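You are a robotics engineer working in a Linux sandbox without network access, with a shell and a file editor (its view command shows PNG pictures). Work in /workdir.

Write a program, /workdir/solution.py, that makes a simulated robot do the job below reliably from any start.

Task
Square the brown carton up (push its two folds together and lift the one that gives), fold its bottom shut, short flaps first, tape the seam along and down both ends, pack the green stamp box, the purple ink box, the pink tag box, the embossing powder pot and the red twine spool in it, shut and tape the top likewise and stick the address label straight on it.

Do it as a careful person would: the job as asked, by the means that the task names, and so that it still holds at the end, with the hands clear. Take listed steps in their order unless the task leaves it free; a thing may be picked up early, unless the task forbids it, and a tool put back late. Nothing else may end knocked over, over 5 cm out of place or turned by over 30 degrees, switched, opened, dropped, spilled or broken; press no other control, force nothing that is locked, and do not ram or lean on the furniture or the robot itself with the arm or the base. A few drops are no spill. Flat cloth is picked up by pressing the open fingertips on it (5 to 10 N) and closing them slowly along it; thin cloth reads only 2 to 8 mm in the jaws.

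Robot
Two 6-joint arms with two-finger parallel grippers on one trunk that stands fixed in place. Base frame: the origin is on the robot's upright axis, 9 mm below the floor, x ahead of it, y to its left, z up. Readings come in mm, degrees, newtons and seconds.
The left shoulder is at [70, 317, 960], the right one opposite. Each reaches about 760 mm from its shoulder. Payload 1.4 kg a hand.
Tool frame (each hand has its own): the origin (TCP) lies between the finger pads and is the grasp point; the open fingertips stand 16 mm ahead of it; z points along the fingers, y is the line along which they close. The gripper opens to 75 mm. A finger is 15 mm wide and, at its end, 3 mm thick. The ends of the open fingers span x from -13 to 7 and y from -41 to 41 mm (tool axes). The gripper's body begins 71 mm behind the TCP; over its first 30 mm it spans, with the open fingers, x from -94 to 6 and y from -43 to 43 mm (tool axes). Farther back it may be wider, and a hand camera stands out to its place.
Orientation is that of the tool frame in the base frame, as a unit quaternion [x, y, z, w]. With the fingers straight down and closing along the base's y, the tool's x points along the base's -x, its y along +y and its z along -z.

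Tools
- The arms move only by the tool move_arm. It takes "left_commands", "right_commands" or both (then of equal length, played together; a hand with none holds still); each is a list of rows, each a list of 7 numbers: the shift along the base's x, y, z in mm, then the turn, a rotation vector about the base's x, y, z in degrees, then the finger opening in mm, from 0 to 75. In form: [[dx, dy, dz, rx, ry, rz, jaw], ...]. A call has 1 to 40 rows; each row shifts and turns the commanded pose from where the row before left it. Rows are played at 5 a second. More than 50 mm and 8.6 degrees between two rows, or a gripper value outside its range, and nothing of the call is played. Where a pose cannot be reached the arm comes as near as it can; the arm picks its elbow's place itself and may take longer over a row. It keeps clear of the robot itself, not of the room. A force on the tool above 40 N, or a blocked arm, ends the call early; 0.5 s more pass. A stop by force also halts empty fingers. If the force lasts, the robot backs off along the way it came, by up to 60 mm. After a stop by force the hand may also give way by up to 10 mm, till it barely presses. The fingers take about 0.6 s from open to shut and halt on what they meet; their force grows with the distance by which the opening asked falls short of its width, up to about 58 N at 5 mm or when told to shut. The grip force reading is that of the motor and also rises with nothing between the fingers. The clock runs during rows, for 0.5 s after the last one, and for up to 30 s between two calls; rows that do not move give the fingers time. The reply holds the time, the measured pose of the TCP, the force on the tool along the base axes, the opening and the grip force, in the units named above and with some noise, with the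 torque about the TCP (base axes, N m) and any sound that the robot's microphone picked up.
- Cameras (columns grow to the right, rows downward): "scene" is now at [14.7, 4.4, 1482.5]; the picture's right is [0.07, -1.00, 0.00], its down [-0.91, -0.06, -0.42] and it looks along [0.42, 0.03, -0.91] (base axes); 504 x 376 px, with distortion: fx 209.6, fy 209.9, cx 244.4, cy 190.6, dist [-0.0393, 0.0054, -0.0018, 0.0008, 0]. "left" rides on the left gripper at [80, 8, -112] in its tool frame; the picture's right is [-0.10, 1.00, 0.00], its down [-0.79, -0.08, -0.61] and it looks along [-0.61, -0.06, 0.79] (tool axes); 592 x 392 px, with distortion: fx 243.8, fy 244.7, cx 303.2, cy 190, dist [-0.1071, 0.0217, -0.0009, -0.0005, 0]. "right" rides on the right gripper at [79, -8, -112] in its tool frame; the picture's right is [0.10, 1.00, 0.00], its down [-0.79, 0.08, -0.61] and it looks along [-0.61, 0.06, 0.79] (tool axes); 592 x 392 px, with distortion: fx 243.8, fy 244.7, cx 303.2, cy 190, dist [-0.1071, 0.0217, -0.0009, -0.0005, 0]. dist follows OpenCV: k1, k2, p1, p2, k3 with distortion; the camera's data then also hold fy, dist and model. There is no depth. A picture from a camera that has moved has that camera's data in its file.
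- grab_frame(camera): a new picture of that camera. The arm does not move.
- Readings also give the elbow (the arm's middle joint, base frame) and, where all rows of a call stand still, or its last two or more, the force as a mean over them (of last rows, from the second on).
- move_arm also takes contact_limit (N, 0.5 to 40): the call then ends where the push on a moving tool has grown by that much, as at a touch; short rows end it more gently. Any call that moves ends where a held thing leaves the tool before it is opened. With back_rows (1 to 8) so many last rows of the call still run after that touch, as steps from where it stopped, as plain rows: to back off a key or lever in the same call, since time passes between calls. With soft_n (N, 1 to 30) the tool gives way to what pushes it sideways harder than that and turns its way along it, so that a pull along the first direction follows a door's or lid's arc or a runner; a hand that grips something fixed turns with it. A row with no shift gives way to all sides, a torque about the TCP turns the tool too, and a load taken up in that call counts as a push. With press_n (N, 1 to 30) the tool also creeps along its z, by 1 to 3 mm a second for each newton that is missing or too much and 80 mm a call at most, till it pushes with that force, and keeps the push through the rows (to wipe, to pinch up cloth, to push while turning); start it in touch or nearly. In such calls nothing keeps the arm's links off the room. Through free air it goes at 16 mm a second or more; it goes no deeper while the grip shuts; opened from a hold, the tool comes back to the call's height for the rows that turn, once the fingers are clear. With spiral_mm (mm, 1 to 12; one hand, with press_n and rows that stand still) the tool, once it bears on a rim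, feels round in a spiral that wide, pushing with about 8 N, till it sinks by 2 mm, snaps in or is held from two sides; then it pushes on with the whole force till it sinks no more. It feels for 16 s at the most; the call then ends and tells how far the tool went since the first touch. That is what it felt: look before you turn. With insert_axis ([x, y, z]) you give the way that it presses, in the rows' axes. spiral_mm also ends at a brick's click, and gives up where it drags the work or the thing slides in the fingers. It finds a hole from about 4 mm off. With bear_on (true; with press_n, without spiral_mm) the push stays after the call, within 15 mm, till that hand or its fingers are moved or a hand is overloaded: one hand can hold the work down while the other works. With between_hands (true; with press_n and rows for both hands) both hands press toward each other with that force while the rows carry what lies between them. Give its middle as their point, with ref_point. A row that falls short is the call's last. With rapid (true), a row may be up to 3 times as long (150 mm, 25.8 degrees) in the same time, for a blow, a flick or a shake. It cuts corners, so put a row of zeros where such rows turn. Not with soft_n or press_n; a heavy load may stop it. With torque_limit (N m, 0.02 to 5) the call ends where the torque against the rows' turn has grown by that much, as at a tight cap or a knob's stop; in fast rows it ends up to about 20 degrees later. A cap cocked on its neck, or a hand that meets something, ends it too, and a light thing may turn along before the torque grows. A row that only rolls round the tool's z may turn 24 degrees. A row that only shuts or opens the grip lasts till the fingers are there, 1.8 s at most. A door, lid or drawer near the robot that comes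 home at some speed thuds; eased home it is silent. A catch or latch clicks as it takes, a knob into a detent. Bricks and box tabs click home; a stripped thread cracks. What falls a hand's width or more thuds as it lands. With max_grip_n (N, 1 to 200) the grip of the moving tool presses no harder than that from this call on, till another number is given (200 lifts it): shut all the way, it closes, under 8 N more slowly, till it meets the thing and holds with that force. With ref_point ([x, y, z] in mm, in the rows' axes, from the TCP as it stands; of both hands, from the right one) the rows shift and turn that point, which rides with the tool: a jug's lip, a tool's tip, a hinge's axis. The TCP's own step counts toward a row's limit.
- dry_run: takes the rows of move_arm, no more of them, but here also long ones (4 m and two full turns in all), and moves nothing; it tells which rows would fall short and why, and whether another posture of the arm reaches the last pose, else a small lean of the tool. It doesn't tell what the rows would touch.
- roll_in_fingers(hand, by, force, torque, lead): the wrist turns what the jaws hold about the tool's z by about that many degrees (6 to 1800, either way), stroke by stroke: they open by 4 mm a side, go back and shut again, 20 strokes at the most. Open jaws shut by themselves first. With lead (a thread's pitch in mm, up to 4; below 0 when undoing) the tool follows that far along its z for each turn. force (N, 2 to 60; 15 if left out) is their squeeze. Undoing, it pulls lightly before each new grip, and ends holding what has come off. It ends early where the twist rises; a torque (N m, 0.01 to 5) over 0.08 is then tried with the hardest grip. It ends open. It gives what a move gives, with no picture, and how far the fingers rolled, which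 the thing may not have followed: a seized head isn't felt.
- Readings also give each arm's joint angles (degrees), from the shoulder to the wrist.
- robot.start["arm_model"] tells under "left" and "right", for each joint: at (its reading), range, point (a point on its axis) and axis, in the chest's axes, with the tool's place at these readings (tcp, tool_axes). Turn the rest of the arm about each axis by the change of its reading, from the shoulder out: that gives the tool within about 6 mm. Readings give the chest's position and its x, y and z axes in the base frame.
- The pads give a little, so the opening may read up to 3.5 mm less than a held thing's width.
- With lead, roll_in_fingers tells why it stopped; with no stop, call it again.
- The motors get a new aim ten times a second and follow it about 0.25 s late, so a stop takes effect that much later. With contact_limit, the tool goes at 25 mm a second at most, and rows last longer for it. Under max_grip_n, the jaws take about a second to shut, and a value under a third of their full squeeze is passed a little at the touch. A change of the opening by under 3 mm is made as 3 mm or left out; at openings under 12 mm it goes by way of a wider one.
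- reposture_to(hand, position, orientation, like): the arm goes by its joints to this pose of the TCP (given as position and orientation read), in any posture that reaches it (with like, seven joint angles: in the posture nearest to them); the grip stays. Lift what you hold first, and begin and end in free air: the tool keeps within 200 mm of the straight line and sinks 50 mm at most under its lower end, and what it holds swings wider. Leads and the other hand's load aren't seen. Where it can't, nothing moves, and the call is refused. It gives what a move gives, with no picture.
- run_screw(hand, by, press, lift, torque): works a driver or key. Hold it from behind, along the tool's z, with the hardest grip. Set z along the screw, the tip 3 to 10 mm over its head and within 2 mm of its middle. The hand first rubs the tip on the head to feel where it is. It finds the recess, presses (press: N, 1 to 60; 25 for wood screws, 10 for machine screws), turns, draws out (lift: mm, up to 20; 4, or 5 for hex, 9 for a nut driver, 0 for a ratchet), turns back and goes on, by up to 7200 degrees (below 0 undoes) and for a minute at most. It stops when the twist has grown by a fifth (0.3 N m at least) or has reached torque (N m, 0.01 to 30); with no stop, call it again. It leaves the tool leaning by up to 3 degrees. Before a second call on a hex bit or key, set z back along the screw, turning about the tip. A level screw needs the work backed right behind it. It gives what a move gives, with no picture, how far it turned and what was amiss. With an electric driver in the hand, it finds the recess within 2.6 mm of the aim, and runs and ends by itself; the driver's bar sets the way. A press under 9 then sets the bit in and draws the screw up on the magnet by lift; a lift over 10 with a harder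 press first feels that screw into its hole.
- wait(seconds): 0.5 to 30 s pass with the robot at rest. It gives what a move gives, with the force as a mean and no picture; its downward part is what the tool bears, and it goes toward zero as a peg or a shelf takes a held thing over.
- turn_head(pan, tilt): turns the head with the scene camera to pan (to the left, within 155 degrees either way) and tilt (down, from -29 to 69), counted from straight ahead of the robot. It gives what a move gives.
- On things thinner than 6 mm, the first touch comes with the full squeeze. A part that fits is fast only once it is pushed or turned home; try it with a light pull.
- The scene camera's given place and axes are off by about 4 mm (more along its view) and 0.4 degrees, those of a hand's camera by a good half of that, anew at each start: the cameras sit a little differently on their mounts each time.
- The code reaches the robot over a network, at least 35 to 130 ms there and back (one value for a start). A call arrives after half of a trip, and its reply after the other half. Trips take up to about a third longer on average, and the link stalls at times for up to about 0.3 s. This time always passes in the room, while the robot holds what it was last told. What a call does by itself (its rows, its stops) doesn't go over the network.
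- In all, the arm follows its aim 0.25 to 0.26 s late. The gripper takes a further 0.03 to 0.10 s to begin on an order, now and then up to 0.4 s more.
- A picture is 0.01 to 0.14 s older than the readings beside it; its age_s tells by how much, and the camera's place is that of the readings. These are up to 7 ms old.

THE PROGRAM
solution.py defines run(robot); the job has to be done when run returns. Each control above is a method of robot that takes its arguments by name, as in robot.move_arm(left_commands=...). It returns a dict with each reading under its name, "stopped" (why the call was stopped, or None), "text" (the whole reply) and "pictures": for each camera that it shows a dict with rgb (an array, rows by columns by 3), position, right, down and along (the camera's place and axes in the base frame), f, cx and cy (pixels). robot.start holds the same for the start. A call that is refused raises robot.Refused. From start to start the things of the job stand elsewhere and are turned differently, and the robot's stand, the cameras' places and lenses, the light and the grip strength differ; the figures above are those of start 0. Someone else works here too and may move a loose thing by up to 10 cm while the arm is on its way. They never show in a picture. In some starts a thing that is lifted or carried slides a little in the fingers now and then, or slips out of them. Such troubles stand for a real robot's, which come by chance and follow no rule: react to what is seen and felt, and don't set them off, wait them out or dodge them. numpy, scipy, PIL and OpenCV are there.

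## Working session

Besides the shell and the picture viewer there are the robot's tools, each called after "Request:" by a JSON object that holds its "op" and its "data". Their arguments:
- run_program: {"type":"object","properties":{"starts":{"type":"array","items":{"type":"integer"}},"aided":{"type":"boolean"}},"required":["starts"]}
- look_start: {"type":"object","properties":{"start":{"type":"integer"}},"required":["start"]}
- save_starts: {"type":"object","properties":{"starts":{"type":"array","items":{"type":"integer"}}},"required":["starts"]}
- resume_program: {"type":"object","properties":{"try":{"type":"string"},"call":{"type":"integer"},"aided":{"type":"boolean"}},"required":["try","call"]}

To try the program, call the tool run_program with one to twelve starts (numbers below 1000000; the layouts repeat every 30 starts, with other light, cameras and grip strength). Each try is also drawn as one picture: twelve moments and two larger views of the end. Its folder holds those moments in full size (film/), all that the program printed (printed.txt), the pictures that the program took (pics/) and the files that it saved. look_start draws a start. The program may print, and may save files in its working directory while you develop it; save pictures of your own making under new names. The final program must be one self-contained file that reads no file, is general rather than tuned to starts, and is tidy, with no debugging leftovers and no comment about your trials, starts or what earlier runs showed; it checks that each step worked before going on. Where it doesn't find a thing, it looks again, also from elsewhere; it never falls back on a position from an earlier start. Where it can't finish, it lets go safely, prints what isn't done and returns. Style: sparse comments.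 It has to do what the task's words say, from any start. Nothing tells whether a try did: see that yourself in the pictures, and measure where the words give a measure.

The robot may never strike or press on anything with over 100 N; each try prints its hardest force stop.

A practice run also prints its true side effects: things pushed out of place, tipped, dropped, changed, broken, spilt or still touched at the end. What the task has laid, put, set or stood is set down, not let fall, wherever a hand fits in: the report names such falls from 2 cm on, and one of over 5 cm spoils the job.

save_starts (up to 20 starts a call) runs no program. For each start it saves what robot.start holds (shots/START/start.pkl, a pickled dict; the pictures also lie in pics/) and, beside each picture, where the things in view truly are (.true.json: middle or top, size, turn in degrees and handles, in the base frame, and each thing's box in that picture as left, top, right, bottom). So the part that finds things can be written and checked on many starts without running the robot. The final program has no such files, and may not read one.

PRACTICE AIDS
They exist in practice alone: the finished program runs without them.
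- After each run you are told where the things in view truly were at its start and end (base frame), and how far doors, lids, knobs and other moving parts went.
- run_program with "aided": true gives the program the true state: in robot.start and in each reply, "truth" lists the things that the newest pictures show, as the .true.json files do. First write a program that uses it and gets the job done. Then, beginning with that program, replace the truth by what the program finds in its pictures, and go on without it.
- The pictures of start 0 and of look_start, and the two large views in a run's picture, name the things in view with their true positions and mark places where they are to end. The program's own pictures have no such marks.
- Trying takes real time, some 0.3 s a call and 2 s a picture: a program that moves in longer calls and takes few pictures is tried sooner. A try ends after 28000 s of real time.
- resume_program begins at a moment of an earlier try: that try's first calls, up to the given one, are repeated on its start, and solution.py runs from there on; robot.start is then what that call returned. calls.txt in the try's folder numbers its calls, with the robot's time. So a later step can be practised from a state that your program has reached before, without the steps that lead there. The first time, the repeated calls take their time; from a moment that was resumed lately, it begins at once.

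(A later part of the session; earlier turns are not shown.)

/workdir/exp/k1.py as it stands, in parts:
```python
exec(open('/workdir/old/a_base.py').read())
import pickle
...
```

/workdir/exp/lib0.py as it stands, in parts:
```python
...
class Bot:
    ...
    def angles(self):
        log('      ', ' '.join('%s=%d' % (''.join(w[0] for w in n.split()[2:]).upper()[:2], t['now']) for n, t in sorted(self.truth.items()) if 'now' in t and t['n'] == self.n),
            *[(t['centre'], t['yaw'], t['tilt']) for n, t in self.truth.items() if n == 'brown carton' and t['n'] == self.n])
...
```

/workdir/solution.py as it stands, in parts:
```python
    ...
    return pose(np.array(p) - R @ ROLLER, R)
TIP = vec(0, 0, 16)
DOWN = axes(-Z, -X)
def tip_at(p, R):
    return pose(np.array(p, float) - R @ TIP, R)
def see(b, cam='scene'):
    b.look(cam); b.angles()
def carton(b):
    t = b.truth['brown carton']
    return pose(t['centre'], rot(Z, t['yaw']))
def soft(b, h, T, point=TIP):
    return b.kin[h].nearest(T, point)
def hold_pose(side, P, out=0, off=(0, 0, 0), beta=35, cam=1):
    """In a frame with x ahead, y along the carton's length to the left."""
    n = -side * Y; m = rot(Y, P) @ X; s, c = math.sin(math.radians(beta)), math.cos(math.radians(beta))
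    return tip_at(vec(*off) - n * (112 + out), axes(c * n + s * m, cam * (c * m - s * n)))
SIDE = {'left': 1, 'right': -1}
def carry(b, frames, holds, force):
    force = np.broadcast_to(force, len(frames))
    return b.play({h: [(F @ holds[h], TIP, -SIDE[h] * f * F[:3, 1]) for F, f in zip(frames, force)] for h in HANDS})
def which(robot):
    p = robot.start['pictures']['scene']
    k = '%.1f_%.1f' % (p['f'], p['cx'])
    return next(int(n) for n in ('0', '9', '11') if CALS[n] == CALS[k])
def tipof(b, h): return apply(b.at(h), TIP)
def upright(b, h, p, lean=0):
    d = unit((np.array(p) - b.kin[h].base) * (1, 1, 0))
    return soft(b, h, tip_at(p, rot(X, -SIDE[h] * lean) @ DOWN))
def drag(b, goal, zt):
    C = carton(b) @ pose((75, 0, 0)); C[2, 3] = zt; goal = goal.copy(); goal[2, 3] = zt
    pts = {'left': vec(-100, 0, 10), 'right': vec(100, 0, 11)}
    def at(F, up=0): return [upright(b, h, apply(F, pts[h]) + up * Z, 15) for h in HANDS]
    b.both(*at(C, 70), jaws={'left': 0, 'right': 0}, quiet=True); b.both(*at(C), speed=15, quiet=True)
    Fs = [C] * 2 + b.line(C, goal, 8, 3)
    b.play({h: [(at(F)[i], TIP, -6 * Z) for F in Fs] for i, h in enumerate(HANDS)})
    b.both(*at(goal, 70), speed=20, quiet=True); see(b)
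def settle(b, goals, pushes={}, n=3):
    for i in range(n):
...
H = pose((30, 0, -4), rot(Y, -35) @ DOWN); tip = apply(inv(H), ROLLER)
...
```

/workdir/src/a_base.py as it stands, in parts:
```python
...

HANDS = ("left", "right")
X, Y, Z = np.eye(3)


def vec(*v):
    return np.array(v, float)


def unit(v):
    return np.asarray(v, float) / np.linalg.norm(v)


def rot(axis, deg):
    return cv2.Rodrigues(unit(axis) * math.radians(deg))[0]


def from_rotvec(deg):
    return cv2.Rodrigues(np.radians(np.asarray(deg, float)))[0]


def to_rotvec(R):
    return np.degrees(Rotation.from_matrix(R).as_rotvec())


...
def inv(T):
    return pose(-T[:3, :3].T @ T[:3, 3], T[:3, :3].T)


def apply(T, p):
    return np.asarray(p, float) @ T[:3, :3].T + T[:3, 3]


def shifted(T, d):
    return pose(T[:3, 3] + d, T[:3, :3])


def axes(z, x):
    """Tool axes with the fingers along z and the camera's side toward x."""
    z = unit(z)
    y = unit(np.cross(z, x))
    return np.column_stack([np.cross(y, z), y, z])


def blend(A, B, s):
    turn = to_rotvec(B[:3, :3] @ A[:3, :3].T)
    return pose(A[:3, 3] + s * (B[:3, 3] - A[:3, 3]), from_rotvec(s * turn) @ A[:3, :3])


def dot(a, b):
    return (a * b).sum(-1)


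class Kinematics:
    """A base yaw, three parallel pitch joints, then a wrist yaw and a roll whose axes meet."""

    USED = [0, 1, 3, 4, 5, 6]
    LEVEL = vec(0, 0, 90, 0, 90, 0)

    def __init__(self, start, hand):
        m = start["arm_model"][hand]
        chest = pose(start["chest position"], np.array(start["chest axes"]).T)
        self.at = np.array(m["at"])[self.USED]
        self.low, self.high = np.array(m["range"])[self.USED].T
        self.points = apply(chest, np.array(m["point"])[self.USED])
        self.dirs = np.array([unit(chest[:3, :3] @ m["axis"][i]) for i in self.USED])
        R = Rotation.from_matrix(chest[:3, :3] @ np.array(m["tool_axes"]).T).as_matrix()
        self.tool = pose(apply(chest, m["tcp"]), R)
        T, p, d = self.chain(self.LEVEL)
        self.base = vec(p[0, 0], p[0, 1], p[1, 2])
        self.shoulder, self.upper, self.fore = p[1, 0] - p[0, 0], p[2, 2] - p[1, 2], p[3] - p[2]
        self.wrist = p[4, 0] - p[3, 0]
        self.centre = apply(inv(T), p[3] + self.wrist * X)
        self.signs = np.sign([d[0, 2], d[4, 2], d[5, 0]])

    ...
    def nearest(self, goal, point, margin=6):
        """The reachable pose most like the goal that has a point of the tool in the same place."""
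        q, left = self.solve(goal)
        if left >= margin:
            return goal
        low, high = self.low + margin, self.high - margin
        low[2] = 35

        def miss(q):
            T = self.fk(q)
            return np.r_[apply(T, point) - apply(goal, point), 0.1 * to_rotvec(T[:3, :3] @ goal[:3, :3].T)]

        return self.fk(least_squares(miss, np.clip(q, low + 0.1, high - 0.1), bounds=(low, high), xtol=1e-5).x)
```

```bash
cd /workdir && python3 - <<'E'
s=open('old/a_base.py').read()
head=s[:s.index('class Kinematics')]
head=head.replace('HANDS = ("left", "right")\nX, Y, Z = np.eye(3)\n','X, Y, Z = np.eye(3)\n')
head=head.replace('''def blend(A, B, s):
    turn = to_rotvec(B[:3, :3] @ A[:3, :3].T)
    return pose(A[:3, 3] + s * (B[:3, 3] - A[:3, 3]), from_rotvec(s * turn) @ A[:3, :3])
''','''TIP = vec(0, 0, 16)
DOWN = axes(-Z, -X)


def tip_at(p, R, point=TIP):
    return pose(np.asarray(p, float) - R @ point, R)


def frame(x, y, z, yaw):
    return pose((x, y, z), rot(Z, yaw))


def azimuth(v):
    return math.degrees(math.atan2(v[1], v[0]))


def heading(T):
    return azimuth(T[:3, 0])


def sincos(deg):
    return np.sin(np.radians(deg)), np.cos(np.radians(deg))


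def turn_between(A, B):
    return to_rotvec(B[:3, :3] @ A[:3, :3].T)


def blend(A, B, s, point=TIP):
    R = from_rotvec(s * turn_between(A, B)) @ A[:3, :3]
    return tip_at((1 - s) * apply(A, point) + s * apply(B, point), R, point)


def norm(v):
    return np.linalg.norm(v, axis=-1)
''')
open('src/a_base.py','w').write(head+'''class Failed(Exception):
    pass


''')
E
cat > src/b_kin.py <<'E'
# ---------------------------------------------------------------- arm geometry

HAND_BALLS = np.array([[-44, 0, -166, 33], [-44, 0, -128, 33], [10, 4, -122, 9], [32, 6, -122, 9], [54, 8, -122, 9],
                       [84, 0, -120, 22]] + [[x, y, -86, 25] for x in (-12, -42, -72) for y in (-20, 20)], float)
FINGER_BALLS = np.array([[0, -1, 11, 5], [-4, -3, -2, 10], [-2, 0, -24, 13], [-24, 0, -26, 13],
                         [-6, 11, -55, 18], [-38, 11, -55, 18], [-72, 11, -62, 18]], float)
ARM_RADII = np.array([36] * 5 + [44, 44] + [30] * 6 + [38, 32, 32], float)


class Kinematics:
    """A base yaw, three parallel pitch joints, then a wrist yaw and a roll whose axes meet."""

    USED = [0, 1, 3, 4, 5, 6]

    def __init__(self, start, hand):
        model = start["arm_model"][hand]
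        self.low, self.high = np.array(model["range"])[self.USED].T
        T = pose(start["chest position"], np.array(start["chest axes"]).T)
        p = []
        for i, level in zip(self.USED, (0, 0, 90, 0, 90, 0)):
            point = np.array(model["point"][i])
            p.append(apply(T, point))
            R = rot(model["axis"][i], level - model["at"][i])
            T = T @ pose(point - R @ point, R)
        self.base = vec(p[0][0], p[0][1], p[1][2])
        self.shoulder, self.upper, self.fore = p[1][0] - p[0][0], p[2][2] - p[1][2], p[3] - p[2]
        self.wrist = p[4][0] - p[3][0]
        self.centre = axes(X, -Z).T @ (p[3] + self.wrist * X - apply(T, model["tcp"]))

    def chain(self, q):
        """Tool pose, a point on each joint's axis, the axes, and the forearm's root; for one posture or many."""
        q = np.asarray(q, float)[..., None]
        s, c = sincos(-q[..., 0, :])
        out, side = c * X + s * Y, c * Y - s * X

        def pitched(deg):
            s, c = sincos(deg)
            return s * out + c * Z, s * Z - c * out

        shoulder = self.base + self.shoulder * out
        elbow = shoulder + self.upper * pitched(q[..., 1, :])[0]
        along, top = pitched(q[..., 1:3, :].sum(-2))
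        root = elbow + self.fore[2] * top
        knuckle = root + self.fore[0] * along
        along, top = pitched(q[..., 1:4, :].sum(-2))
        wrist = knuckle + self.wrist * along
        s, c = sincos(q[..., 4, :] - 90)
        z, across = c * along + s * side, c * side - s * along
        s, c = sincos(-q[..., 5, :])
        T = np.zeros(z.shape[:-1] + (4, 4))
        T[..., :3, :3] = np.stack([s * across - c * top, c * across + s * top, z], -1)
        T[..., :3, 3] = wrist - T[..., :3, :3] @ self.centre
        T[..., 3, 3] = 1
        points = np.stack([self.base + 0 * z, shoulder, elbow, knuckle, wrist, wrist], -2)
        return T, points, np.stack([0 * z - Z, side, side, side, top, -z], -2), root

    def fk(self, q):
        return self.chain(q)[0]

    def torque(self, q, point, force):
        """Newton metres at the joints that make a point of the tool push with this force."""
        T, points, dirs, _ = self.chain(q)
        return dot(np.cross(apply(T, point) - points, force), dirs) / 1000

    def weight(self, q):
        """Newton metres at the joints that carry the arm itself."""
        T, points, dirs, _ = self.chain(q)
        masses = ((points[2], 15, 2), (points[3], 9, 3), (points[4], 7, 4), (apply(T, (-36, 0, -88)), 8, 6))
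        return sum(dot(np.cross(p - points, w * Z), dirs) * (np.arange(6) < n) for p, w, n in masses) / 1000

    def solve(self, T):
        """Joint angles for one pose or many, and the degrees left to the nearest limit."""
        x, z = T[..., :3, 0], T[..., :3, 2]
        W = T[..., :3, 3] + T[..., :3, :3] @ self.centre - self.base
        yaw = np.arctan2(W[..., 1], W[..., 0])
        out = np.stack([np.cos(yaw), np.sin(yaw), 0 * yaw], -1)
        pitch = np.arctan2(-z[..., 2], dot(z, out))
        aside = np.arcsin(np.clip(dot(z, np.cross(Z, out)), -1, 1))
        under = -np.sin(pitch)[..., None] * out - np.cos(pitch)[..., None] * Z
        roll = np.arctan2(dot(np.cross(under, x), z), dot(under, x))
        r = dot(W, out) - self.shoulder - self.wrist * np.cos(pitch)
        h = W[..., 2] + self.wrist * np.sin(pitch)
        a, b, span = self.upper, norm(self.fore), np.hypot(r, h)
        bend = np.arccos(np.clip((span ** 2 - a * a - b * b) / (2 * a * b), -1, 1))
        shoulder = np.arctan2(r, h) - np.arctan2(b * np.sin(bend), a + b * np.cos(bend))
        elbow = bend + math.atan2(self.fore[2], self.fore[0])
        q = np.degrees(np.stack([-yaw, shoulder, elbow, pitch - shoulder - elbow + np.pi / 2,
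                                 np.pi / 2 + aside, -roll], -1))
        return q, np.minimum(np.minimum(q - self.low, self.high - q).min(-1), (a + b - span) / 1.5)

    def nearest(self, goal, point=TIP, margin=5):
        """The reachable pose most like the goal that has a point of the tool in the same place."""
        q, left = self.solve(goal)
        if left >= margin - 0.01:
            return goal
        low, high = self.low + margin, self.high - margin
        low[2] = 34
        place = apply(goal, point)

        def miss(q):
            T = self.fk(q)
            return np.r_[apply(T, point) - place, 4 * (T - goal)[:3, :3].ravel()]

        return self.fk(least_squares(miss, np.clip(q, low + 0.1, high - 0.1), bounds=(low, high), ftol=1e-5).x)

    def balls(self, q, jaw, held=None):
        """Balls (centre and radius) that cover the arm, the hand and what it holds."""
        T, p, dirs, root = self.chain(q)
        arm = [p[..., 1, :] + s * (p[..., 2, :] - p[..., 1, :]) for s in np.linspace(0, 1, 6)]
        arm += [root + s * (p[..., 3, :] - root) for s in np.linspace(0, 1, 8)]
        arm += [p[..., 4, :] + d * dirs[..., 4, :] for d in (45, 74)]
        finger = FINGER_BALLS + (0, jaw / 2, 0, 0)
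        hand = np.vstack([HAND_BALLS, finger, finger * (1, -1, 1, 1)] + ([] if held is None else [held]))
        placed = hand[:, :3] @ np.swapaxes(T[..., :3, :3], -1, -2) + T[..., None, :3, 3]
        centres = np.concatenate([np.stack(arm, -2), placed], -2)
        radii = np.broadcast_to(np.r_[ARM_RADII, hand[:, 3]], centres.shape[:-1])
        return np.concatenate([centres, radii[..., None]], -1)


E
cat > src/c_bot.py <<'E'
# ---------------------------------------------------------------- motion

STIFFNESS = np.radians(vec(80, 80, 80, 10, 10, 10))
NO_FORCE = np.zeros(3)


class Arm:
    """The joints are springs: a force is made by aiming beyond the pose wanted."""

    def __init__(self, start, name):
        self.name, self.side = name, 1 if name == "left" else -1
        self.kin = Kinematics(start, name)
        self.offset, self.flex, self.backlash, self.friction, self.trim, self.sense = np.zeros((6, 6))
        self.mount = np.eye(4)
        self.jaw = start[name + "_width"]
        self.release()
        self.read(start)
        self.resync()

    def release(self):
        self.point, self.load, self.held = TIP, (TIP, 0), None

    def read(self, reply):
        self.q = np.array(reply[self.name + "_joint angles"])[Kinematics.USED]
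        self.reading = pose(reply[self.name + "_position"],
                            Rotation.from_quat(reply[self.name + "_orientation"]).as_matrix())
        self.width = reply[self.name + "_width"]

    def resync(self):
        self.force = NO_FORCE
        self.sent, self.goal = self.reading, self.pose
        self.track = self.kin.solve(self.goal)[0]

    def effort(self, q, force):
        return self.kin.torque(q, self.point, force) + self.kin.torque(q, self.load[0], self.load[1] * Z)

    def misreading(self, q, effort):
        return self.offset + self.backlash * self.sense - self.flex * (self.kin.weight(q) + effort)

    @property
    def pose(self):
        true = self.q + self.misreading(self.q, self.effort(self.q, self.force))
        return self.kin.fk(true) @ inv(self.kin.fk(self.q)) @ self.reading

    @property
    def tip(self):
        return apply(self.pose, self.point)

    def bearing(self, p):
        return azimuth(np.asarray(p)[:2] - self.kin.base[:2])

    def balls(self, T=None):
        return self.kin.balls(self.kin.solve(self.pose if T is None else T)[0], self.width, self.held)

    def command(self, T, force):
        """The pose to send so that the tool comes to rest at T, pushing with this force."""
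        kin = self.kin
        q = kin.solve(kin.nearest(T, self.point))[0]
        self.sense = np.clip(self.sense + (q - self.track) / 0.15, -1, 1)
        self.track = q
        effort = self.effort(q, force)
        aim = q - self.misreading(q, effort) + effort / STIFFNESS + self.friction * self.sense + self.trim
        low = np.maximum(kin.low + 0.5, (-180, -180, 20, -180, -180, -180))
        return kin.fk(np.clip(aim, low, kin.high - 0.5))


class Bot:
    def __init__(self, robot):
        self.robot = robot
        self.arms = self.left, self.right = Arm(robot.start, "left"), Arm(robot.start, "right")
        self.mount = np.eye(4)
        self.heard = ""

    def call(self, name, **arguments):
        try:
            reply = getattr(self.robot, name)(**arguments)
        except self.robot.Refused as refusal:
            raise Failed(f"{name} was refused: {refusal}")
        if "left_position" in reply:
            for arm in self.arms:
                arm.read(reply)
        self.heard += str(reply.get("heard", ""))
        return reply

    def move(self, paths, speed=35, turn=6.5, jaw=None, **options):
        """Plays waypoints (a pose, or a pose and a force) for one arm or both. False if it ended early."""
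        length = max(map(len, paths.values()))
        ways = {}
        for arm, path in paths.items():
            way = [(arm.goal, arm.force)] + [w if isinstance(w, tuple) else (w, NO_FORCE) for w in path]
            ways[arm] = way + way[-1:] * (length + 1 - len(way))
            arm.jaw = arm.jaw if jaw is None else jaw
        rows = []
        for i in range(length):
            legs = {arm: way[i] + way[i + 1] for arm, way in ways.items()}
            n = math.ceil(max(max(norm(B[:3, 3] - A[:3, 3]) / speed, norm(turn_between(A, B)) / turn,
                                  norm(g - f) / 2.5, 1) for A, f, B, g in legs.values()) - 0.01)
            for s in np.arange(1, n + 1) / n:
                for arm, (A, f, B, g) in legs.items():
                    arm.goal, arm.force = blend(A, B, s, arm.point), f + s * (g - f)
                rows += self.rows_to({arm: arm.command(arm.goal, arm.force) for arm in legs})
        for i in range(0, len(rows), 40):
            reply = self.call("move_arm", **options,
                              **{arm.name + "_commands": [row[arm] for row in rows[i:i + 40]] for arm in paths})
            if reply["stopped"] or "as far as the arm can" in reply["text"] or "would meet" in reply["text"]:
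                for arm in paths:
                    arm.resync()
                return False
        return True

    @staticmethod
    def rows_to(commands):
        steps = {arm: np.r_[T[:3, 3] - arm.sent[:3, 3], turn_between(arm.sent, T)] for arm, T in commands.items()}
        n = math.ceil(max(max(norm(step[:3]) / 49, norm(step[3:]) / 8.5, 0.5) for step in steps.values()))
        for arm, T in commands.items():
            arm.sent = T
        return [{arm: [*map(float, step / n), float(arm.jaw)] for arm, step in steps.items()}] * n

    def go(self, arm, *path, **options):
        return self.move({arm: path}, **options)

    def both(self, path_of, **options):
        return self.move({arm: path_of(arm) for arm in self.arms}, **options)

    def grip(self, arm, jaw, **options):
        self.go(arm, *[(arm.goal, arm.force)] * 2, jaw=jaw, **options)
        return arm.width


E
cat > build.py <<'E'
#!/usr/bin/env python3
"""build.py [dev files...] : concatenates src/*.py (+ dev files) into solution.py"""
import sys,glob
src=''.join(open(f).read() for f in sorted(glob.glob('/workdir/src/*.py')))
for f in sys.argv[1:]: src+='\n'+(f+'\n' if '=' in f else open(f).read())
src=src.rstrip()+'\n'
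compile(src,'solution.py','exec'); open('/workdir/solution.py','w').write(src)
E
chmod +x build.py
cat > dev/lib.py <<'E'
import glob,pickle,json,sys,os,time
for _f in sorted(glob.glob('/workdir/src/*.py')): exec(compile(open(_f).read(),_f,'exec'))
np.set_printoptions(precision=1,suppress=True,linewidth=220)
def start_of(n): return pickle.load(open(f'/workdir/shots/{n%30}/start.pkl','rb'))
def truth_of(n): return {t['name']:t for c in ('scene','left','right') for t in json.load(open(f'/workdir/shots/{n%30}/pics/000_{c}.true.json'))['things']}
E
cat > dev/poses.py <<'E'
exec(open('/workdir/dev/lib.py').read())
s=start_of(9); L,R=Arm(s,'left'),Arm(s,'right')
for a in (L,R): print(a.kin.fk(a.q)[:3,3]-a.reading[:3,3], turn_between(a.kin.fk(a.q),a.reading), a.kin.solve(a.kin.fk(a.q))[0]-a.q, a.kin.weight(a.q))
rng=np.random.default_rng(0); K=R.kin
Q=np.round(rng.uniform((-55,-15,40,-30,35,-100),(0,55,150,82,145,100),(400000,6))/5)*5
Q=Q[Q[:,3]<=80]
T=K.fk(Q); cam=T[:,:3,3]+T[:,:3,:3]@vec(80,0,-112); d=T[:,:3,:3]@unit((-.3,0,.95))
hit=cam+d*((740-cam[:,2])/np.minimum(d[:,2],-.01))[:,None]
ok=(hit[:,0]>380)&(hit[:,0]<850)&(hit[:,1]>-300)&(hit[:,1]<330)&(cam[:,2]<1200)
Q=Q[ok]; B=K.balls(Q,0); H=B[:,11:]
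ok=((H[...,2]-H[...,3]).min(1)>885)&((B[...,0]+B[...,3]).max(1)<600)&((H[...,1]-H[...,3]).min(1)>-400)&((H[...,0]-H[...,3]).min(1)>170)&((B[...,1]+B[...,3]).max(1)<-15)
Q=Q[ok]; print(len(Q))
T=K.fk(Q); F=np.c_[Q/(12,18,25,30,30,55),T[:,2,3]/60]
I=[int(np.argmin(norm(F-F.mean(0))))]
for i in range(19): I.append(int(np.argmax(norm(F[:,None]-F[I]).min(1))))
order=[I[0]]; I=I[1:]
while I:
    j=min(I,key=lambda j: abs(Q[j]-Q[order[-1]]).max()); order.append(j); I.remove(j)
print(Q[order].astype(int).tolist()); print(T[order,:3,3].round().T)
open('/workdir/dev/survey20.py','w').write('SURVEY20=%r\n'%Q[order].astype(int).tolist())
E
OMP_NUM_THREADS=1 python3 dev/poses.py
```

```text
[0.4 0.4 0.1] [-0.1 -0.   0. ] [ 0. -0.  0. -0.  0.  0.] [ 0.  -6.6 -6.   0.   0.1 -0. ]
[ -0.1 220.5   0.5] [-1.4 -0.   0.1] [ 0. -0.  0.  0.  0.  0.] [ 0.  -7.  -5.9  0.1  0.  -0. ]
13024
[[-15, 10, 95, 50, 105, -10], [0, 35, 100, 0, 145, -40], [0, -10, 125, 20, 145, -90], [-20, 0, 150, -20, 145, -95], [0, -10, 135, 20, 95, -75], [-20, 25, 115, -15, 75, -80], [-40, 0, 125, 45, 55, -95], [-25, -5, 85, 70, 75, -95], [-15, 35, 40, 80, 85, -90], [-15, 45, 70, 70, 130, -90], [-40, 0, 90, 75, 50, 40], [-25, 50, 55, 70, 65, 85], [-25, 25, 80, 35, 65, 90], [-40, 5, 115, 55, 75, 100], [-5, -10, 100, 45, 120, 95], [-25, -10, 125, 10, 85, 100], [-40, 10, 145, -30, 55, 95], [-5, 10, 135, -20, 125, 100], [-5, 35, 80, 65, 140, 95], [-15, 25, 45, 80, 120, 95]]
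[[ 411.  527.  376.  286.  396.  561.  328.  382.  531.  448.  357.  549.  575.  354.  446.  464.  434.  506.  472.  497.]
 [-154. -148. -139.  -46. -243. -119. -153. -151. -143.  -51. -219. -193. -182. -164. -221. -175. -158. -201. -164. -136.]
 [ 985.  918. 1077.  959.  929.  903.  902. 1114. 1077.  925. 1098.  919. 1036.  931. 1113. 1042.  920.  925.  913. 1134.]]
```

```bash
cd /workdir && python3 - <<'E'
import re
s=open('src/b_kin.py').read()
s=s.replace('''        self.low, self.high = np.array(model["range"])[self.USED].T
''','').replace('''        p = []
''','''        p, d = [], []
''').replace('''            p.append(apply(T, point))
''','''            p.append(apply(T, point))
            d.append(T[:3, :3] @ model["axis"][i])
''').replace('''        self.base = vec(p[0][0]''','''        self.signs = np.sign([d[0][2], 1, 1, 1, d[4][2], d[5][0]])
        self.low, self.high = np.sort([self.angles(end) for end in np.array(model["range"]).T], 0)
        self.base = vec(p[0][0]''').replace('''    def chain(self, q):''','''    def angles(self, readings):
        return self.signs * (np.array(readings)[self.USED] - (0, 0, 0, 0, 90, 0))

    def chain(self, q):''').replace('sincos(-q[..., 0, :])','sincos(q[..., 0, :])').replace('sincos(q[..., 4, :] - 90)','sincos(q[..., 4, :])').replace('sincos(-q[..., 5, :])','sincos(q[..., 5, :])').replace('''[-yaw, shoulder, elbow, pitch - shoulder - elbow + np.pi / 2,
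                                 np.pi / 2 + aside, -roll], -1))''','''[yaw, shoulder, elbow, pitch - shoulder - elbow + np.pi / 2, aside, roll], -1))''')
open('src/b_kin.py','w').write(s)
s=open('src/c_bot.py').read()
s=s.replace('''np.array(reply[self.name + "_joint angles"])[Kinematics.USED]''','''self.kin.angles(reply[self.name + "_joint angles"])''')
open('src/c_bot.py','w').write(s)
s=open('dev/poses.py').read().replace('(-55,-15,40,-30,35,-100),(0,55,150,82,145,100)','(0,-15,40,-30,-55,-100),(55,55,150,82,55,100)').replace('a.kin.weight(a.q))','a.kin.signs,a.kin.low,a.kin.high)').replace('print(Q[order].astype(int).tolist()); ','')
open('dev/poses.py','w').write(s)
E
OMP_NUM_THREADS=1 python3 dev/poses.py
cat > dev/collect.py <<'E'
def run(robot):
    import pickle
    bot = Bot(robot); data = []
    def mirror(arm, q): return np.array(q, float) * (-arm.side, 1, 1, 1, -arm.side, -arm.side)
    def swing(q):
        a = {arm: arm.kin.solve(arm.goal)[0] for arm in bot.arms}
        n = math.ceil(max(abs(mirror(arm, q) - a[arm]).max() for arm in bot.arms) / 12)
        ok = bot.both(lambda arm: [arm.kin.fk(a[arm] + s * (mirror(arm, q) - a[arm])) for s in list(np.linspace(0, 1, n + 1)[1:]) + [1]], jaw=jaw, speed=45, turn=8)
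        if not ok: print('ended early', q)
    def shot(cam):
        r = robot.grab_frame(camera=cam)
        data.append(dict(cam=cam, pic=r['pictures'][cam], truth=r.get('truth'), arms={a.name: dict(q=a.q, reading=a.reading, sent=a.sent, sense=a.sense, width=a.width) for a in bot.arms}))
    jaw = 75
    bot.both(lambda a: [shifted(a.goal, 20 * Z)])
    swing((0, -20, 115, 65, 0, 0)); robot.turn_head(pan=0, tilt=55)
    for cam in ('scene', 'left', 'right'): shot(cam)
    for i, q in enumerate(SURVEY20):
        jaw = 75 if i % 4 == 0 else 0
        swing(q); shot('left'); shot('right')
    swing((0, -20, 115, 65, 0, 0)); shot('scene')
    pickle.dump(({k: v for k, v in robot.start.items() if k != 'pictures'}, data), open('cal.pkl', 'wb'))
E
./build.py dev/survey20.py dev/collect.py; df -h /workdir | tail -1
```

```text
[0.4 0.4 0.1] [-0.1 -0.   0. ] [-0. -0.  0. -0.  0. -0.] [-1.  1.  1.  1.  1. -1.] [-173.  -88.    2.  -88.  -88. -118.] [148. 118. 175.  88.  88. 118.]
[-0.1  0.1  0.5] [ 0.  -0.  -0.1] [ 0. -0.  0.  0.  0.  0.] [ 1.  1.  1.  1. -1.  1.] [-148.  -88.    2.  -88.  -88. -118.] [173. 118. 175.  88.  88. 118.]
12917
[[ 417.  357.  512.  456.  346.  538.  559.  408.  424.  458.  412.  584.  438.  550.  562.  439.  468.  313.  459.  563.]
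 [-170.  -52. -127. -182. -113.  -58.  -60. -100. -160. -152. -161. -238. -176. -165. -263. -146. -201. -188. -154. -123.]
 [ 978. 1142.  900. 1129. 1083. 1062.  905.  934.  947.  934.  900.  906. 1069.  924. 1081. 1138.  913.  929. 1009.  898.]]
/dev/vda        252G  2.7G   79G   4% /
```

Request:
{"op": "run_program", "data": {"starts": [1,3,4,5,7,8,12,16,22,25], "aided": true}}

```text
start 1: the program ran to its end; ended at 68 s after 68 calls; force stops 0; side effects: none; picture: runs/047_start1/film.png
truly, at the start (base frame, mm): brown carton middle [505.0, 205.0, 734.0], turned -71.0 degrees; green stamp box middle [541.0, 563.0, 753.0], turned -65.0 degrees; brown carton inside top [463.0, 191.0, 811.0], turned -71.0 degrees; purple ink box middle [462.0, 526.0, 751.0], turned -65.0 degrees; pink tag box middle [381.0, 487.0, 749.0], turned -65.0 degrees; embossing powder pot middle [539.0, 471.0, 757.0], turned -65.0 degrees; red twine spool middle [453.0, 431.0, 758.0], turned -65.0 degrees; address label middle [549.0, -327.0, 808.0], turned -72.0 degrees; brown carton back bottom flap middle [469.0, 34.0, 743.0], turned to 0.0 degrees (shut 90.0, open 0.0); brown carton right bottom flap middle [482.0, 7.0, 737.0], turned to -0.0 degrees (shut 90.0, open 0.0); brown carton front bottom flap middle [421.0, 177.0, 734.0], turned to 0.0 degrees (shut 90.0, open 0.0); brown carton left bottom flap middle [415.0, 206.0, 741.0], turned to 0.0 degrees (shut 90.0, open 0.0); brown carton back wall middle [553.0, 63.0, 743.0], turned to 178.0 degrees (shut 90.0, open 0.0); order goods board middle [474.0, 491.0, 737.0], turned -65.0 degrees; brown carton left wall middle [496.0, 233.0, 741.0], turned to 2.0 degrees (shut 90.0, open 0.0); red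 tape gun middle [547.0, -136.0, 761.0], turned 8.0 degrees
truly, at the end (base frame, mm): brown carton middle [505.0, 205.0, 734.0], turned -71.0 degrees; brown carton inside top [463.0, 191.0, 811.0], turned -71.0 degrees; pink tag box middle [381.0, 487.0, 749.0], turned -65.0 degrees; embossing powder pot middle [539.0, 471.0, 757.0], turned -65.0 degrees; red twine spool middle [453.0, 431.0, 758.0], turned -65.0 degrees; address label middle [549.0, -327.0, 808.0], turned -72.0 degrees; brown carton left bottom flap middle [415.0, 206.0, 741.0], turned to 0.0 degrees (shut 90.0, open 0.0); brown carton front bottom flap middle [421.0, 177.0, 734.0], turned to 0.0 degrees (shut 90.0, open 0.0); brown carton left wall middle [496.0, 233.0, 741.0], turned to 2.0 degrees (shut 90.0, open 0.0); label feeder middle [574.0, -319.0, 770.0], turned -72.0 degrees; order goods board middle [474.0, 491.0, 737.0], turned -65.0 degrees; brown carton left top flap middle [576.0, 261.0, 741.0], turned to 0.0 degrees (shut 90.0, open 0.0); brown carton front top flap middle [589.0, 233.0, 734.0], turned to 0.0 degrees (shut 90.0, open 0.0); brown carton back bottom flap middle [469.0, 34.0, 743.0], turned to 0.0 degrees (shut 90.0, open 0.0); red tape gun middle [547.0, -136.0, 761.0], turned 8.0 degrees; brown carton right bottom flap middle [482.0, 7.0, 737.0], turned to -0.0 degrees (shut 90.0, open 0.0)
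truly, parts that move: brown carton back bottom flap turns from 90 (shut) to 0 (open) degrees: 0 at the start, 0 to 0 on the way, 0 at the end; brown carton right bottom flap turns from 90 (shut) to 0 (open) degrees: -0 at the start, -0 to -0 on the way, -0 at the end; brown carton front bottom flap turns from 90 (shut) to 0 (open) degrees: 0 at the start, 0 to 0 on the way, 0 at the end; brown carton left bottom flap turns from 90 (shut) to 0 (open) degrees: 0 at the start, 0 to 0 on the way, 0 at the end; brown carton back wall turns from 90 (shut) to 0 (open) degrees: 178 at the start, 178 to 178 on the way, 178 at the end; brown carton left wall turns from 90 (shut) to 0 (open) degrees: 2 at the start, 2 to 2 on the way, 2 at the end; brown carton left top flap turns from 90 (shut) to 0 (open) degrees: 0 at the start, 0 to 0 on the way, 0 at the end; brown carton front top flap turns from 90 (shut) to 0 (open) degrees: 0 at the start, 0 to 0 on the way, 0 at the end

start 3: the program ran to its end; ended at 66 s after 68 calls; force stops 0; side effects: none; picture: runs/047_start3/film.png
truly, at the start (base frame, mm): brown carton middle [496.0, 45.0, 744.0], turned -99.0 degrees; green stamp box middle [675.0, 266.0, 763.0], turned -155.0 degrees; brown carton inside top [452.0, 52.0, 821.0], turned -99.0 degrees; purple ink box middle [638.0, 346.0, 761.0], turned -155.0 degrees; pink tag box middle [600.0, 427.0, 759.0], turned -155.0 degrees; embossing powder pot middle [583.0, 269.0, 767.0], turned -155.0 degrees; red twine spool middle [543.0, 356.0, 768.0], turned -155.0 degrees; address label middle [478.0, -461.0, 818.0], turned -98.0 degrees; brown carton back bottom flap middle [385.0, -90.0, 753.0], turned to 0.0 degrees (shut 90.0, open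 0.0); brown carton front bottom flap middle [408.0, 58.0, 744.0], turned to 0.0 degrees (shut 90.0, open 0.0); brown carton left bottom flap middle [417.0, 88.0, 751.0], turned to 0.0 degrees (shut 90.0, open 0.0); brown carton back wall middle [473.0, -103.0, 753.0], turned to 178.0 degrees (shut 90.0, open 0.0); brown carton left wall middle [501.0, 74.0, 751.0], turned to 2.0 degrees (shut 90.0, open 0.0); brown carton back top flap middle [560.0, -117.0, 753.0], turned to 0.0 degrees (shut 90.0, open 0.0); brown carton front top flap middle [584.0, 31.0, 744.0], turned to 0.0 degrees (shut 90.0, open 0.0); brown carton left top flap middle [585.0, 61.0, 751.0], turned to 0.0 degrees (shut 90.0, open 0.0)
truly, at the end (base frame, mm): brown carton middle [496.0, 45.0, 744.0], turned -99.0 degrees; green stamp box middle [675.0, 266.0, 763.0], turned -155.0 degrees; brown carton inside top [452.0, 52.0, 821.0], turned -99.0 degrees; purple ink box middle [638.0, 346.0, 761.0], turned -155.0 degrees; pink tag box middle [600.0, 427.0, 759.0], turned -155.0 degrees; embossing powder pot middle [583.0, 269.0, 767.0], turned -155.0 degrees; red twine spool middle [543.0, 356.0, 768.0], turned -155.0 degrees; address label middle [478.0, -461.0, 818.0], turned -98.0 degrees; brown carton right bottom flap middle [384.0, -120.0, 747.0], turned to -0.0 degrees (shut 90.0, open 0.0); brown carton back bottom flap middle [385.0, -90.0, 753.0], turned to 0.0 degrees (shut 90.0, open 0.0); brown carton left bottom flap middle [417.0, 88.0, 751.0], turned to 0.0 degrees (shut 90.0, open 0.0); brown carton right wall middle [468.0, -133.0, 747.0], turned to 2.0 degrees (shut 90.0, open 0.0); label feeder middle [504.0, -464.0, 780.0], turned -98.0 degrees; red tape gun middle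 [529.0, -278.0, 771.0], turned -10.0 degrees; brown carton back wall middle [473.0, -103.0, 753.0], turned to 178.0 degrees (shut 90.0, open 0.0); brown carton front bottom flap middle [408.0, 58.0, 744.0], turned to 0.0 degrees (shut 90.0, open 0.0)
truly, parts that move: brown carton back bottom flap turns from 90 (shut) to 0 (open) degrees: 0 at the start, 0 to 0 on the way, 0 at the end; brown carton front bottom flap turns from 90 (shut) to 0 (open) degrees: 0 at the start, 0 to 0 on the way, 0 at the end; brown carton left bottom flap turns from 90 (shut) to 0 (open) degrees: 0 at the start, 0 to 0 on the way, 0 at the end; brown carton back wall turns from 90 (shut) to 0 (open) degrees: 178 at the start, 178 to 178 on the way, 178 at the end; brown carton left wall turns from 90 (shut) to 0 (open) degrees: 2 at the start, 2 to 2 on the way, 2 at the end; brown carton back top flap turns from 90 (shut) to 0 (open) degrees: 0 at the start, 0 to 0 on the way, 0 at the end; brown carton front top flap turns from 90 (shut) to 0 (open) degrees: 0 at the start, 0 to 0 on the way, 0 at the end; brown carton left top flap turns from 90 (shut) to 0 (open) degrees: 0 at the start, 0 to 0 on the way, 0 at the end

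start 4: the program crashed; ended at 0 s after 1 calls; force stops 0; side effects: none; picture: runs/047_start4/film.png
truly, at the start (base frame, mm): brown carton middle [403.0, 88.0, 735.0], turned -82.0 degrees; green stamp box middle [360.0, 466.0, 754.0], turned 18.0 degrees; brown carton inside top [358.0, 82.0, 812.0], turned -82.0 degrees; purple ink box middle [388.0, 383.0, 752.0], turned 18.0 degrees; pink tag box middle [416.0, 297.0, 750.0], turned 18.0 degrees; embossing powder pot middle [451.0, 452.0, 758.0], turned 18.0 degrees; red twine spool middle [481.0, 362.0, 759.0], turned 18.0 degrees; address label middle [437.0, -414.0, 808.0], turned -76.0 degrees; brown carton back bottom flap middle [335.0, -72.0, 744.0], turned to 0.0 degrees (shut 90.0, open 0.0); brown carton front bottom flap middle [315.0, 76.0, 735.0], turned to 0.0 degrees (shut 90.0, open 0.0); brown carton left bottom flap middle [314.0, 107.0, 741.0], turned to 0.0 degrees (shut 90.0, open 0.0); brown carton back wall middle [423.0, -60.0, 744.0], turned to 178.0 degrees (shut 90.0, open 0.0); brown carton left wall middle [399.0, 118.0, 741.0], turned to 2.0 degrees (shut 90.0, open 0.0); brown carton back top flap middle [511.0, -48.0, 744.0], turned to 0.0 degrees (shut 90.0, open 0.0); brown carton front top flap middle [491.0, 100.0, 735.0], turned to 0.0 degrees (shut 90.0, open 0.0); brown carton left top flap middle [483.0, 129.0, 741.0], turned to 0.0 degrees (shut 90.0, open 0.0)
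truly, at the end (base frame, mm): brown carton middle [403.0, 88.0, 735.0], turned -82.0 degrees; green stamp box middle [360.0, 466.0, 754.0], turned 18.0 degrees; brown carton inside top [358.0, 82.0, 812.0], turned -82.0 degrees; purple ink box middle [388.0, 383.0, 752.0], turned 18.0 degrees; pink tag box middle [416.0, 297.0, 750.0], turned 18.0 degrees; embossing powder pot middle [451.0, 452.0, 758.0], turned 18.0 degrees; red twine spool middle [481.0, 362.0, 759.0], turned 18.0 degrees; address label middle [437.0, -414.0, 808.0], turned -76.0 degrees; brown carton back bottom flap middle [335.0, -72.0, 744.0], turned to 0.0 degrees (shut 90.0, open 0.0); brown carton front bottom flap middle [315.0, 76.0, 735.0], turned to 0.0 degrees (shut 90.0, open 0.0); brown carton left bottom flap middle [314.0, 107.0, 741.0], turned to 0.0 degrees (shut 90.0, open 0.0); brown carton back wall middle [423.0, -60.0, 744.0], turned to 178.0 degrees (shut 90.0, open 0.0); brown carton left wall middle [399.0, 118.0, 741.0], turned to 2.0 degrees (shut 90.0, open 0.0); brown carton back top flap middle [511.0, -48.0, 744.0], turned to 0.0 degrees (shut 90.0, open 0.0); brown carton front top flap middle [491.0, 100.0, 735.0], turned to 0.0 degrees (shut 90.0, open 0.0); brown carton left top flap middle [483.0, 129.0, 741.0], turned to 0.0 degrees (shut 90.0, open 0.0)
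truly, parts that move: brown carton back bottom flap turns from 90 (shut) to 0 (open) degrees: 0 at the start, 0 to 0 on the way, 0 at the end; brown carton front bottom flap turns from 90 (shut) to 0 (open) degrees: 0 at the start, 0 to 0 on the way, 0 at the end; brown carton left bottom flap turns from 90 (shut) to 0 (open) degrees: 0 at the start, 0 to 0 on the way, 0 at the end; brown carton back wall turns from 90 (shut) to 0 (open) degrees: 178 at the start, 178 to 178 on the way, 178 at the end; brown carton left wall turns from 90 (shut) to 0 (open) degrees: 2 at the start, 2 to 2 on the way, 2 at the end; brown carton back top flap turns from 90 (shut) to 0 (open) degrees: 0 at the start, 0 to 0 on the way, 0 at the end; brown carton front top flap turns from 90 (shut) to 0 (open) degrees: 0 at the start, 0 to 0 on the way, 0 at the end; brown carton left top flap turns from 90 (shut) to 0 (open) degrees: 0 at the start, 0 to 0 on the way, 0 at the end
Traceback (most recent call last):
  File "solution.py", line 305, in call
    reply = getattr(self.robot, name)(**arguments)
Refused: 75.1 is not a number from 0 to 75

During handling of the above exception, another exception occurred:

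Traceback (most recent call last):
  File "solution.py", line 375, in run
    bot.both(lambda a: [shifted(a.goal, 20 * Z)])
    ~~~~~~~~^^^^^^^^^^^^^^^^^^^^^^^^^^^^^^^^^^^^^
  File "solution.py", line 352, in both
    return self.move({arm: path_of(arm) for arm in self.arms}, **options)
           ~~~~~~~~~^^^^^^^^^^^^^^^^^^^^^^^^^^^^^^^^^^^^^^^^^^^^^^^^^^^^^
  File "solution.py", line 332, in move
    reply = self.call("move_arm", **options,
  File "solution.py", line 307, in call
    raise Failed(f"{name} was refused: {refusal}")
<run_path>.Failed: move_arm was refused: 75.1 is not a number from 0 to 75

start 5: the program crashed; ended at 0 s after 1 calls; force stops 0; side effects: none; picture: runs/047_start5/film.png
truly, at the start (base frame, mm): brown carton middle [468.0, 102.0, 745.0], turned -87.0 degrees; green stamp box middle [534.0, 429.0, 764.0], turned -69.0 degrees; brown carton inside top [424.0, 99.0, 821.0], turned -87.0 degrees; purple ink box middle [452.0, 397.0, 762.0], turned -69.0 degrees; pink tag box middle [368.0, 365.0, 760.0], turned -69.0 degrees; embossing powder pot middle [524.0, 337.0, 768.0], turned -69.0 degrees; red twine spool middle [436.0, 303.0, 769.0], turned -69.0 degrees; address label middle [555.0, -414.0, 818.0], turned -68.0 degrees; brown carton back bottom flap middle [387.0, -53.0, 754.0], turned to 0.0 degrees (shut 90.0, open 0.0); brown carton front bottom flap middle [380.0, 97.0, 745.0], turned to 0.0 degrees (shut 90.0, open 0.0); brown carton left bottom flap middle [382.0, 127.0, 751.0], turned to 0.0 degrees (shut 90.0, open 0.0); brown carton back wall middle [476.0, -48.0, 754.0], turned to 178.0 degrees (shut 90.0, open 0.0); brown carton left wall middle [467.0, 132.0, 751.0], turned to 2.0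 degrees (shut 90.0, open 0.0); brown carton back top flap middle [565.0, -43.0, 754.0], turned to 0.0 degrees (shut 90.0, open 0.0); brown carton front top flap middle [557.0, 106.0, 745.0], turned to 0.0 degrees (shut 90.0, open 0.0); brown carton left top flap middle [552.0, 136.0, 751.0], turned to 0.0 degrees (shut 90.0, open 0.0)
truly, at the end (base frame, mm): brown carton middle [468.0, 102.0, 745.0], turned -87.0 degrees; green stamp box middle [534.0, 429.0, 764.0], turned -69.0 degrees; brown carton inside top [424.0, 99.0, 821.0], turned -87.0 degrees; purple ink box middle [452.0, 397.0, 762.0], turned -69.0 degrees; pink tag box middle [368.0, 365.0, 760.0], turned -69.0 degrees; embossing powder pot middle [524.0, 337.0, 768.0], turned -69.0 degrees; red twine spool middle [436.0, 303.0, 769.0], turned -69.0 degrees; address label middle [555.0, -414.0, 818.0], turned -68.0 degrees; brown carton back bottom flap middle [387.0, -53.0, 754.0], turned to 0.0 degrees (shut 90.0, open 0.0); brown carton front bottom flap middle [380.0, 97.0, 745.0], turned to 0.0 degrees (shut 90.0, open 0.0); brown carton left bottom flap middle [382.0, 127.0, 751.0], turned to 0.0 degrees (shut 90.0, open 0.0); brown carton back wall middle [476.0, -48.0, 754.0], turned to 178.0 degrees (shut 90.0, open 0.0); brown carton left wall middle [467.0, 132.0, 751.0], turned to 2.0 degrees (shut 90.0, open 0.0); brown carton back top flap middle [565.0, -43.0, 754.0], turned to 0.0 degrees (shut 90.0, open 0.0); brown carton front top flap middle [557.0, 106.0, 745.0], turned to 0.0 degrees (shut 90.0, open 0.0); brown carton left top flap middle [552.0, 136.0, 751.0], turned to 0.0 degrees (shut 90.0, open 0.0)
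truly, parts that move: brown carton back bottom flap turns from 90 (shut) to 0 (open) degrees: 0 at the start, 0 to 0 on the way, 0 at the end; brown carton front bottom flap turns from 90 (shut) to 0 (open) degrees: 0 at the start, 0 to 0 on the way, 0 at the end; brown carton left bottom flap turns from 90 (shut) to 0 (open) degrees: 0 at the start, 0 to 0 on the way, 0 at the end; brown carton back wall turns from 90 (shut) to 0 (open) degrees: 178 at the start, 178 to 178 on the way, 178 at the end; brown carton left wall turns from 90 (shut) to 0 (open) degrees: 2 at the start, 2 to 2 on the way, 2 at the end; brown carton back top flap turns from 90 (shut) to 0 (open) degrees: 0 at the start, 0 to 0 on the way, 0 at the end; brown carton front top flap turns from 90 (shut) to 0 (open) degrees: 0 at the start, 0 to 0 on the way, 0 at the end; brown carton left top flap turns from 90 (shut) to 0 (open) degrees: 0 at the start, 0 to 0 on the way, 0 at the end
Traceback (most recent call last):
  File "solution.py", line 305, in call
    reply = getattr(self.robot, name)(**arguments)
Refused: 75.1 is not a number from 0 to 75

During handling of the above exception, another exception occurred:

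Traceback (most recent call last):
  File "solution.py", line 375, in run
    bot.both(lambda a: [shifted(a.goal, 20 * Z)])
    ~~~~~~~~^^^^^^^^^^^^^^^^^^^^^^^^^^^^^^^^^^^^^
  File "solution.py", line 352, in both
    return self.move({arm: path_of(arm) for arm in self.arms}, **options)
           ~~~~~~~~~^^^^^^^^^^^^^^^^^^^^^^^^^^^^^^^^^^^^^^^^^^^^^^^^^^^^^
  File "solution.py", line 332, in move
    reply = self.call("move_arm", **options,
  File "solution.py", line 307, in call
    raise Failed(f"{name} was refused: {refusal}")
<run_path>.Failed: move_arm was refused: 75.1 is not a number from 0 to 75

start 7: the program ran to its end; ended at 69 s after 68 calls; force stops 0; side effects: none; picture: runs/047_start7/film.png
truly, at the start (base frame, mm): brown carton middle [467.0, 240.0, 733.0], turned 30.0 degrees; green stamp box middle [468.0, 586.0, 752.0], turned -88.0 degrees; brown carton inside top [489.0, 201.0, 809.0], turned 30.0 degrees; purple ink box middle [380.0, 582.0, 750.0], turned -88.0 degrees; pink tag box middle [290.0, 578.0, 748.0], turned -88.0 degrees; embossing powder pot middle [430.0, 502.0, 756.0], turned -88.0 degrees; red twine spool middle [335.0, 498.0, 757.0], turned -88.0 degrees; address label middle [579.0, -161.0, 806.0], turned -79.0 degrees; brown carton left bottom flap middle [483.0, 151.0, 739.0], turned to 0.0 degrees (shut 90.0, open 0.0); brown carton left wall middle [440.0, 225.0, 739.0], turned to 2.0 degrees (shut 90.0, open 0.0); order goods board middle [378.0, 546.0, 736.0], turned -88.0 degrees; brown carton front bottom flap middle [511.0, 163.0, 733.0], turned to 0.0 degrees (shut 90.0, open 0.0); brown carton left top flap middle [398.0, 298.0, 739.0], turned to 0.0 degrees (shut 90.0, open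 0.0); red tape gun middle [560.0, -16.0, 760.0], turned 17.0 degrees; brown carton front top flap middle [422.0, 317.0, 733.0], turned to 0.0 degrees (shut 90.0, open 0.0); label feeder middle [604.0, -156.0, 768.0], turned -79.0 degrees
truly, at the end (base frame, mm): brown carton middle [467.0, 240.0, 733.0], turned 30.0 degrees; green stamp box middle [468.0, 586.0, 752.0], turned -88.0 degrees; brown carton inside top [489.0, 201.0, 809.0], turned 30.0 degrees; purple ink box middle [380.0, 582.0, 750.0], turned -88.0 degrees; pink tag box middle [290.0, 578.0, 748.0], turned -88.0 degrees; red twine spool middle [335.0, 498.0, 757.0], turned -88.0 degrees; address label middle [579.0, -161.0, 806.0], turned -79.0 degrees; brown carton left top flap middle [398.0, 298.0, 739.0], turned to 0.0 degrees (shut 90.0, open 0.0); brown carton front top flap middle [422.0, 317.0, 733.0], turned to 0.0 degrees (shut 90.0, open 0.0); brown carton left wall middle [440.0, 225.0, 739.0], turned to 2.0 degrees (shut 90.0, open 0.0); brown carton left bottom flap middle [483.0, 151.0, 739.0], turned to 0.0 degrees (shut 90.0, open 0.0); order goods board middle [378.0, 546.0, 736.0], turned -88.0 degrees; brown carton front bottom flap middle [511.0, 163.0, 733.0], turned to 0.0 degrees (shut 90.0, open 0.0); brown carton back top flap middle [552.0, 392.0, 742.0], turned to 0.0 degrees (shut 90.0, open 0.0); brown carton back wall middle [596.0, 315.0, 742.0], turned to 178.0 degrees (shut 90.0, open 0.0); label feeder middle [604.0, -156.0, 768.0], turned -79.0 degrees
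truly, parts that move: brown carton left bottom flap turns from 90 (shut) to 0 (open) degrees: 0 at the start, 0 to 0 on the way, 0 at the end; brown carton left wall turns from 90 (shut) to 0 (open) degrees: 2 at the start, 2 to 2 on the way, 2 at the end; brown carton front bottom flap turns from 90 (shut) to 0 (open) degrees: 0 at the start, 0 to 0 on the way, 0 at the end; brown carton left top flap turns from 90 (shut) to 0 (open) degrees: 0 at the start, 0 to 0 on the way, 0 at the end; brown carton front top flap turns from 90 (shut) to 0 (open) degrees: 0 at the start, 0 to 0 on the way, 0 at the end; brown carton back top flap turns from 90 (shut) to 0 (open) degrees: 0 at the start, 0 to 0 on the way, 0 at the end; brown carton back wall turns from 90 (shut) to 0 (open) degrees: 178 at the start, 178 to 178 on the way, 178 at the end; brown carton back bottom flap turns from 90 (shut) to 0 (open) degrees: 0 at the start, 0 to 0 on the way, 0 at the end

start 8: the program ran to its end; ended at 66 s after 68 calls; force stops 0; side effects: none; picture: runs/047_start8/film.png
truly, at the start (base frame, mm): brown carton middle [405.0, -13.0, 736.0], turned -36.0 degrees; green stamp box middle [569.0, 233.0, 756.0], turned -179.0 degrees; brown carton inside top [379.0, -49.0, 813.0], turned -36.0 degrees; purple ink box middle [568.0, 321.0, 754.0], turned -179.0 degrees; pink tag box middle [566.0, 411.0, 752.0], turned -179.0 degrees; embossing powder pot middle [486.0, 274.0, 760.0], turned -179.0 degrees; red twine spool middle [485.0, 369.0, 761.0], turned -179.0 degrees; address label middle [427.0, -459.0, 810.0], turned -93.0 degrees; brown carton left bottom flap middle [331.0, -63.0, 743.0], turned to 0.0 degrees (shut 90.0, open 0.0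); brown carton front bottom flap middle [353.0, -84.0, 736.0], turned to 0.0 degrees (shut 90.0, open 0.0); brown carton left wall middle [381.0, 5.0, 743.0], turned to 2.0 degrees (shut 90.0, open 0.0); brown carton back bottom flap middle [474.0, -173.0, 745.0], turned to 0.0 degrees (shut 90.0, open 0.0); red tape gun middle [403.0, -268.0, 764.0], turned -21.0 degrees; brown carton back wall middle [526.0, -101.0, 745.0], turned to 178.0 degrees (shut 90.0, open 0.0); brown carton left top flap middle [431.0, 74.0, 743.0], turned to 0.0 degrees (shut 90.0, open 0.0); brown carton front top flap middle [458.0, 59.0, 736.0], turned to 0.0 degrees (shut 90.0, open 0.0)
truly, at the end (base frame, mm): brown carton middle [405.0, -13.0, 736.0], turned -36.0 degrees; green stamp box middle [569.0, 233.0, 756.0], turned -179.0 degrees; brown carton inside top [379.0, -49.0, 813.0], turned -36.0 degrees; purple ink box middle [568.0, 321.0, 754.0], turned -179.0 degrees; pink tag box middle [566.0, 411.0, 752.0], turned -179.0 degrees; embossing powder pot middle [486.0, 274.0, 760.0], turned -179.0 degrees; red twine spool middle [485.0, 369.0, 761.0], turned -179.0 degrees; address label middle [427.0, -459.0, 810.0], turned -93.0 degrees; red tape gun middle [403.0, -268.0, 764.0], turned -21.0 degrees; label feeder middle [453.0, -461.0, 772.0], turned -93.0 degrees; brown carton back bottom flap middle [474.0, -173.0, 745.0], turned to 0.0 degrees (shut 90.0, open 0.0); brown carton front bottom flap middle [353.0, -84.0, 736.0], turned to 0.0 degrees (shut 90.0, open 0.0); brown carton left bottom flap middle [331.0, -63.0, 743.0], turned to 0.0 degrees (shut 90.0, open 0.0); brown carton right bottom flap middle [500.0, -187.0, 739.0], turned to -0.0 degrees (shut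 90.0, open 0.0); order goods board middle [532.0, 324.0, 740.0], turned -179.0 degrees; brown carton left top flap middle [431.0, 74.0, 743.0], turned to 0.0 degrees (shut 90.0, open 0.0)
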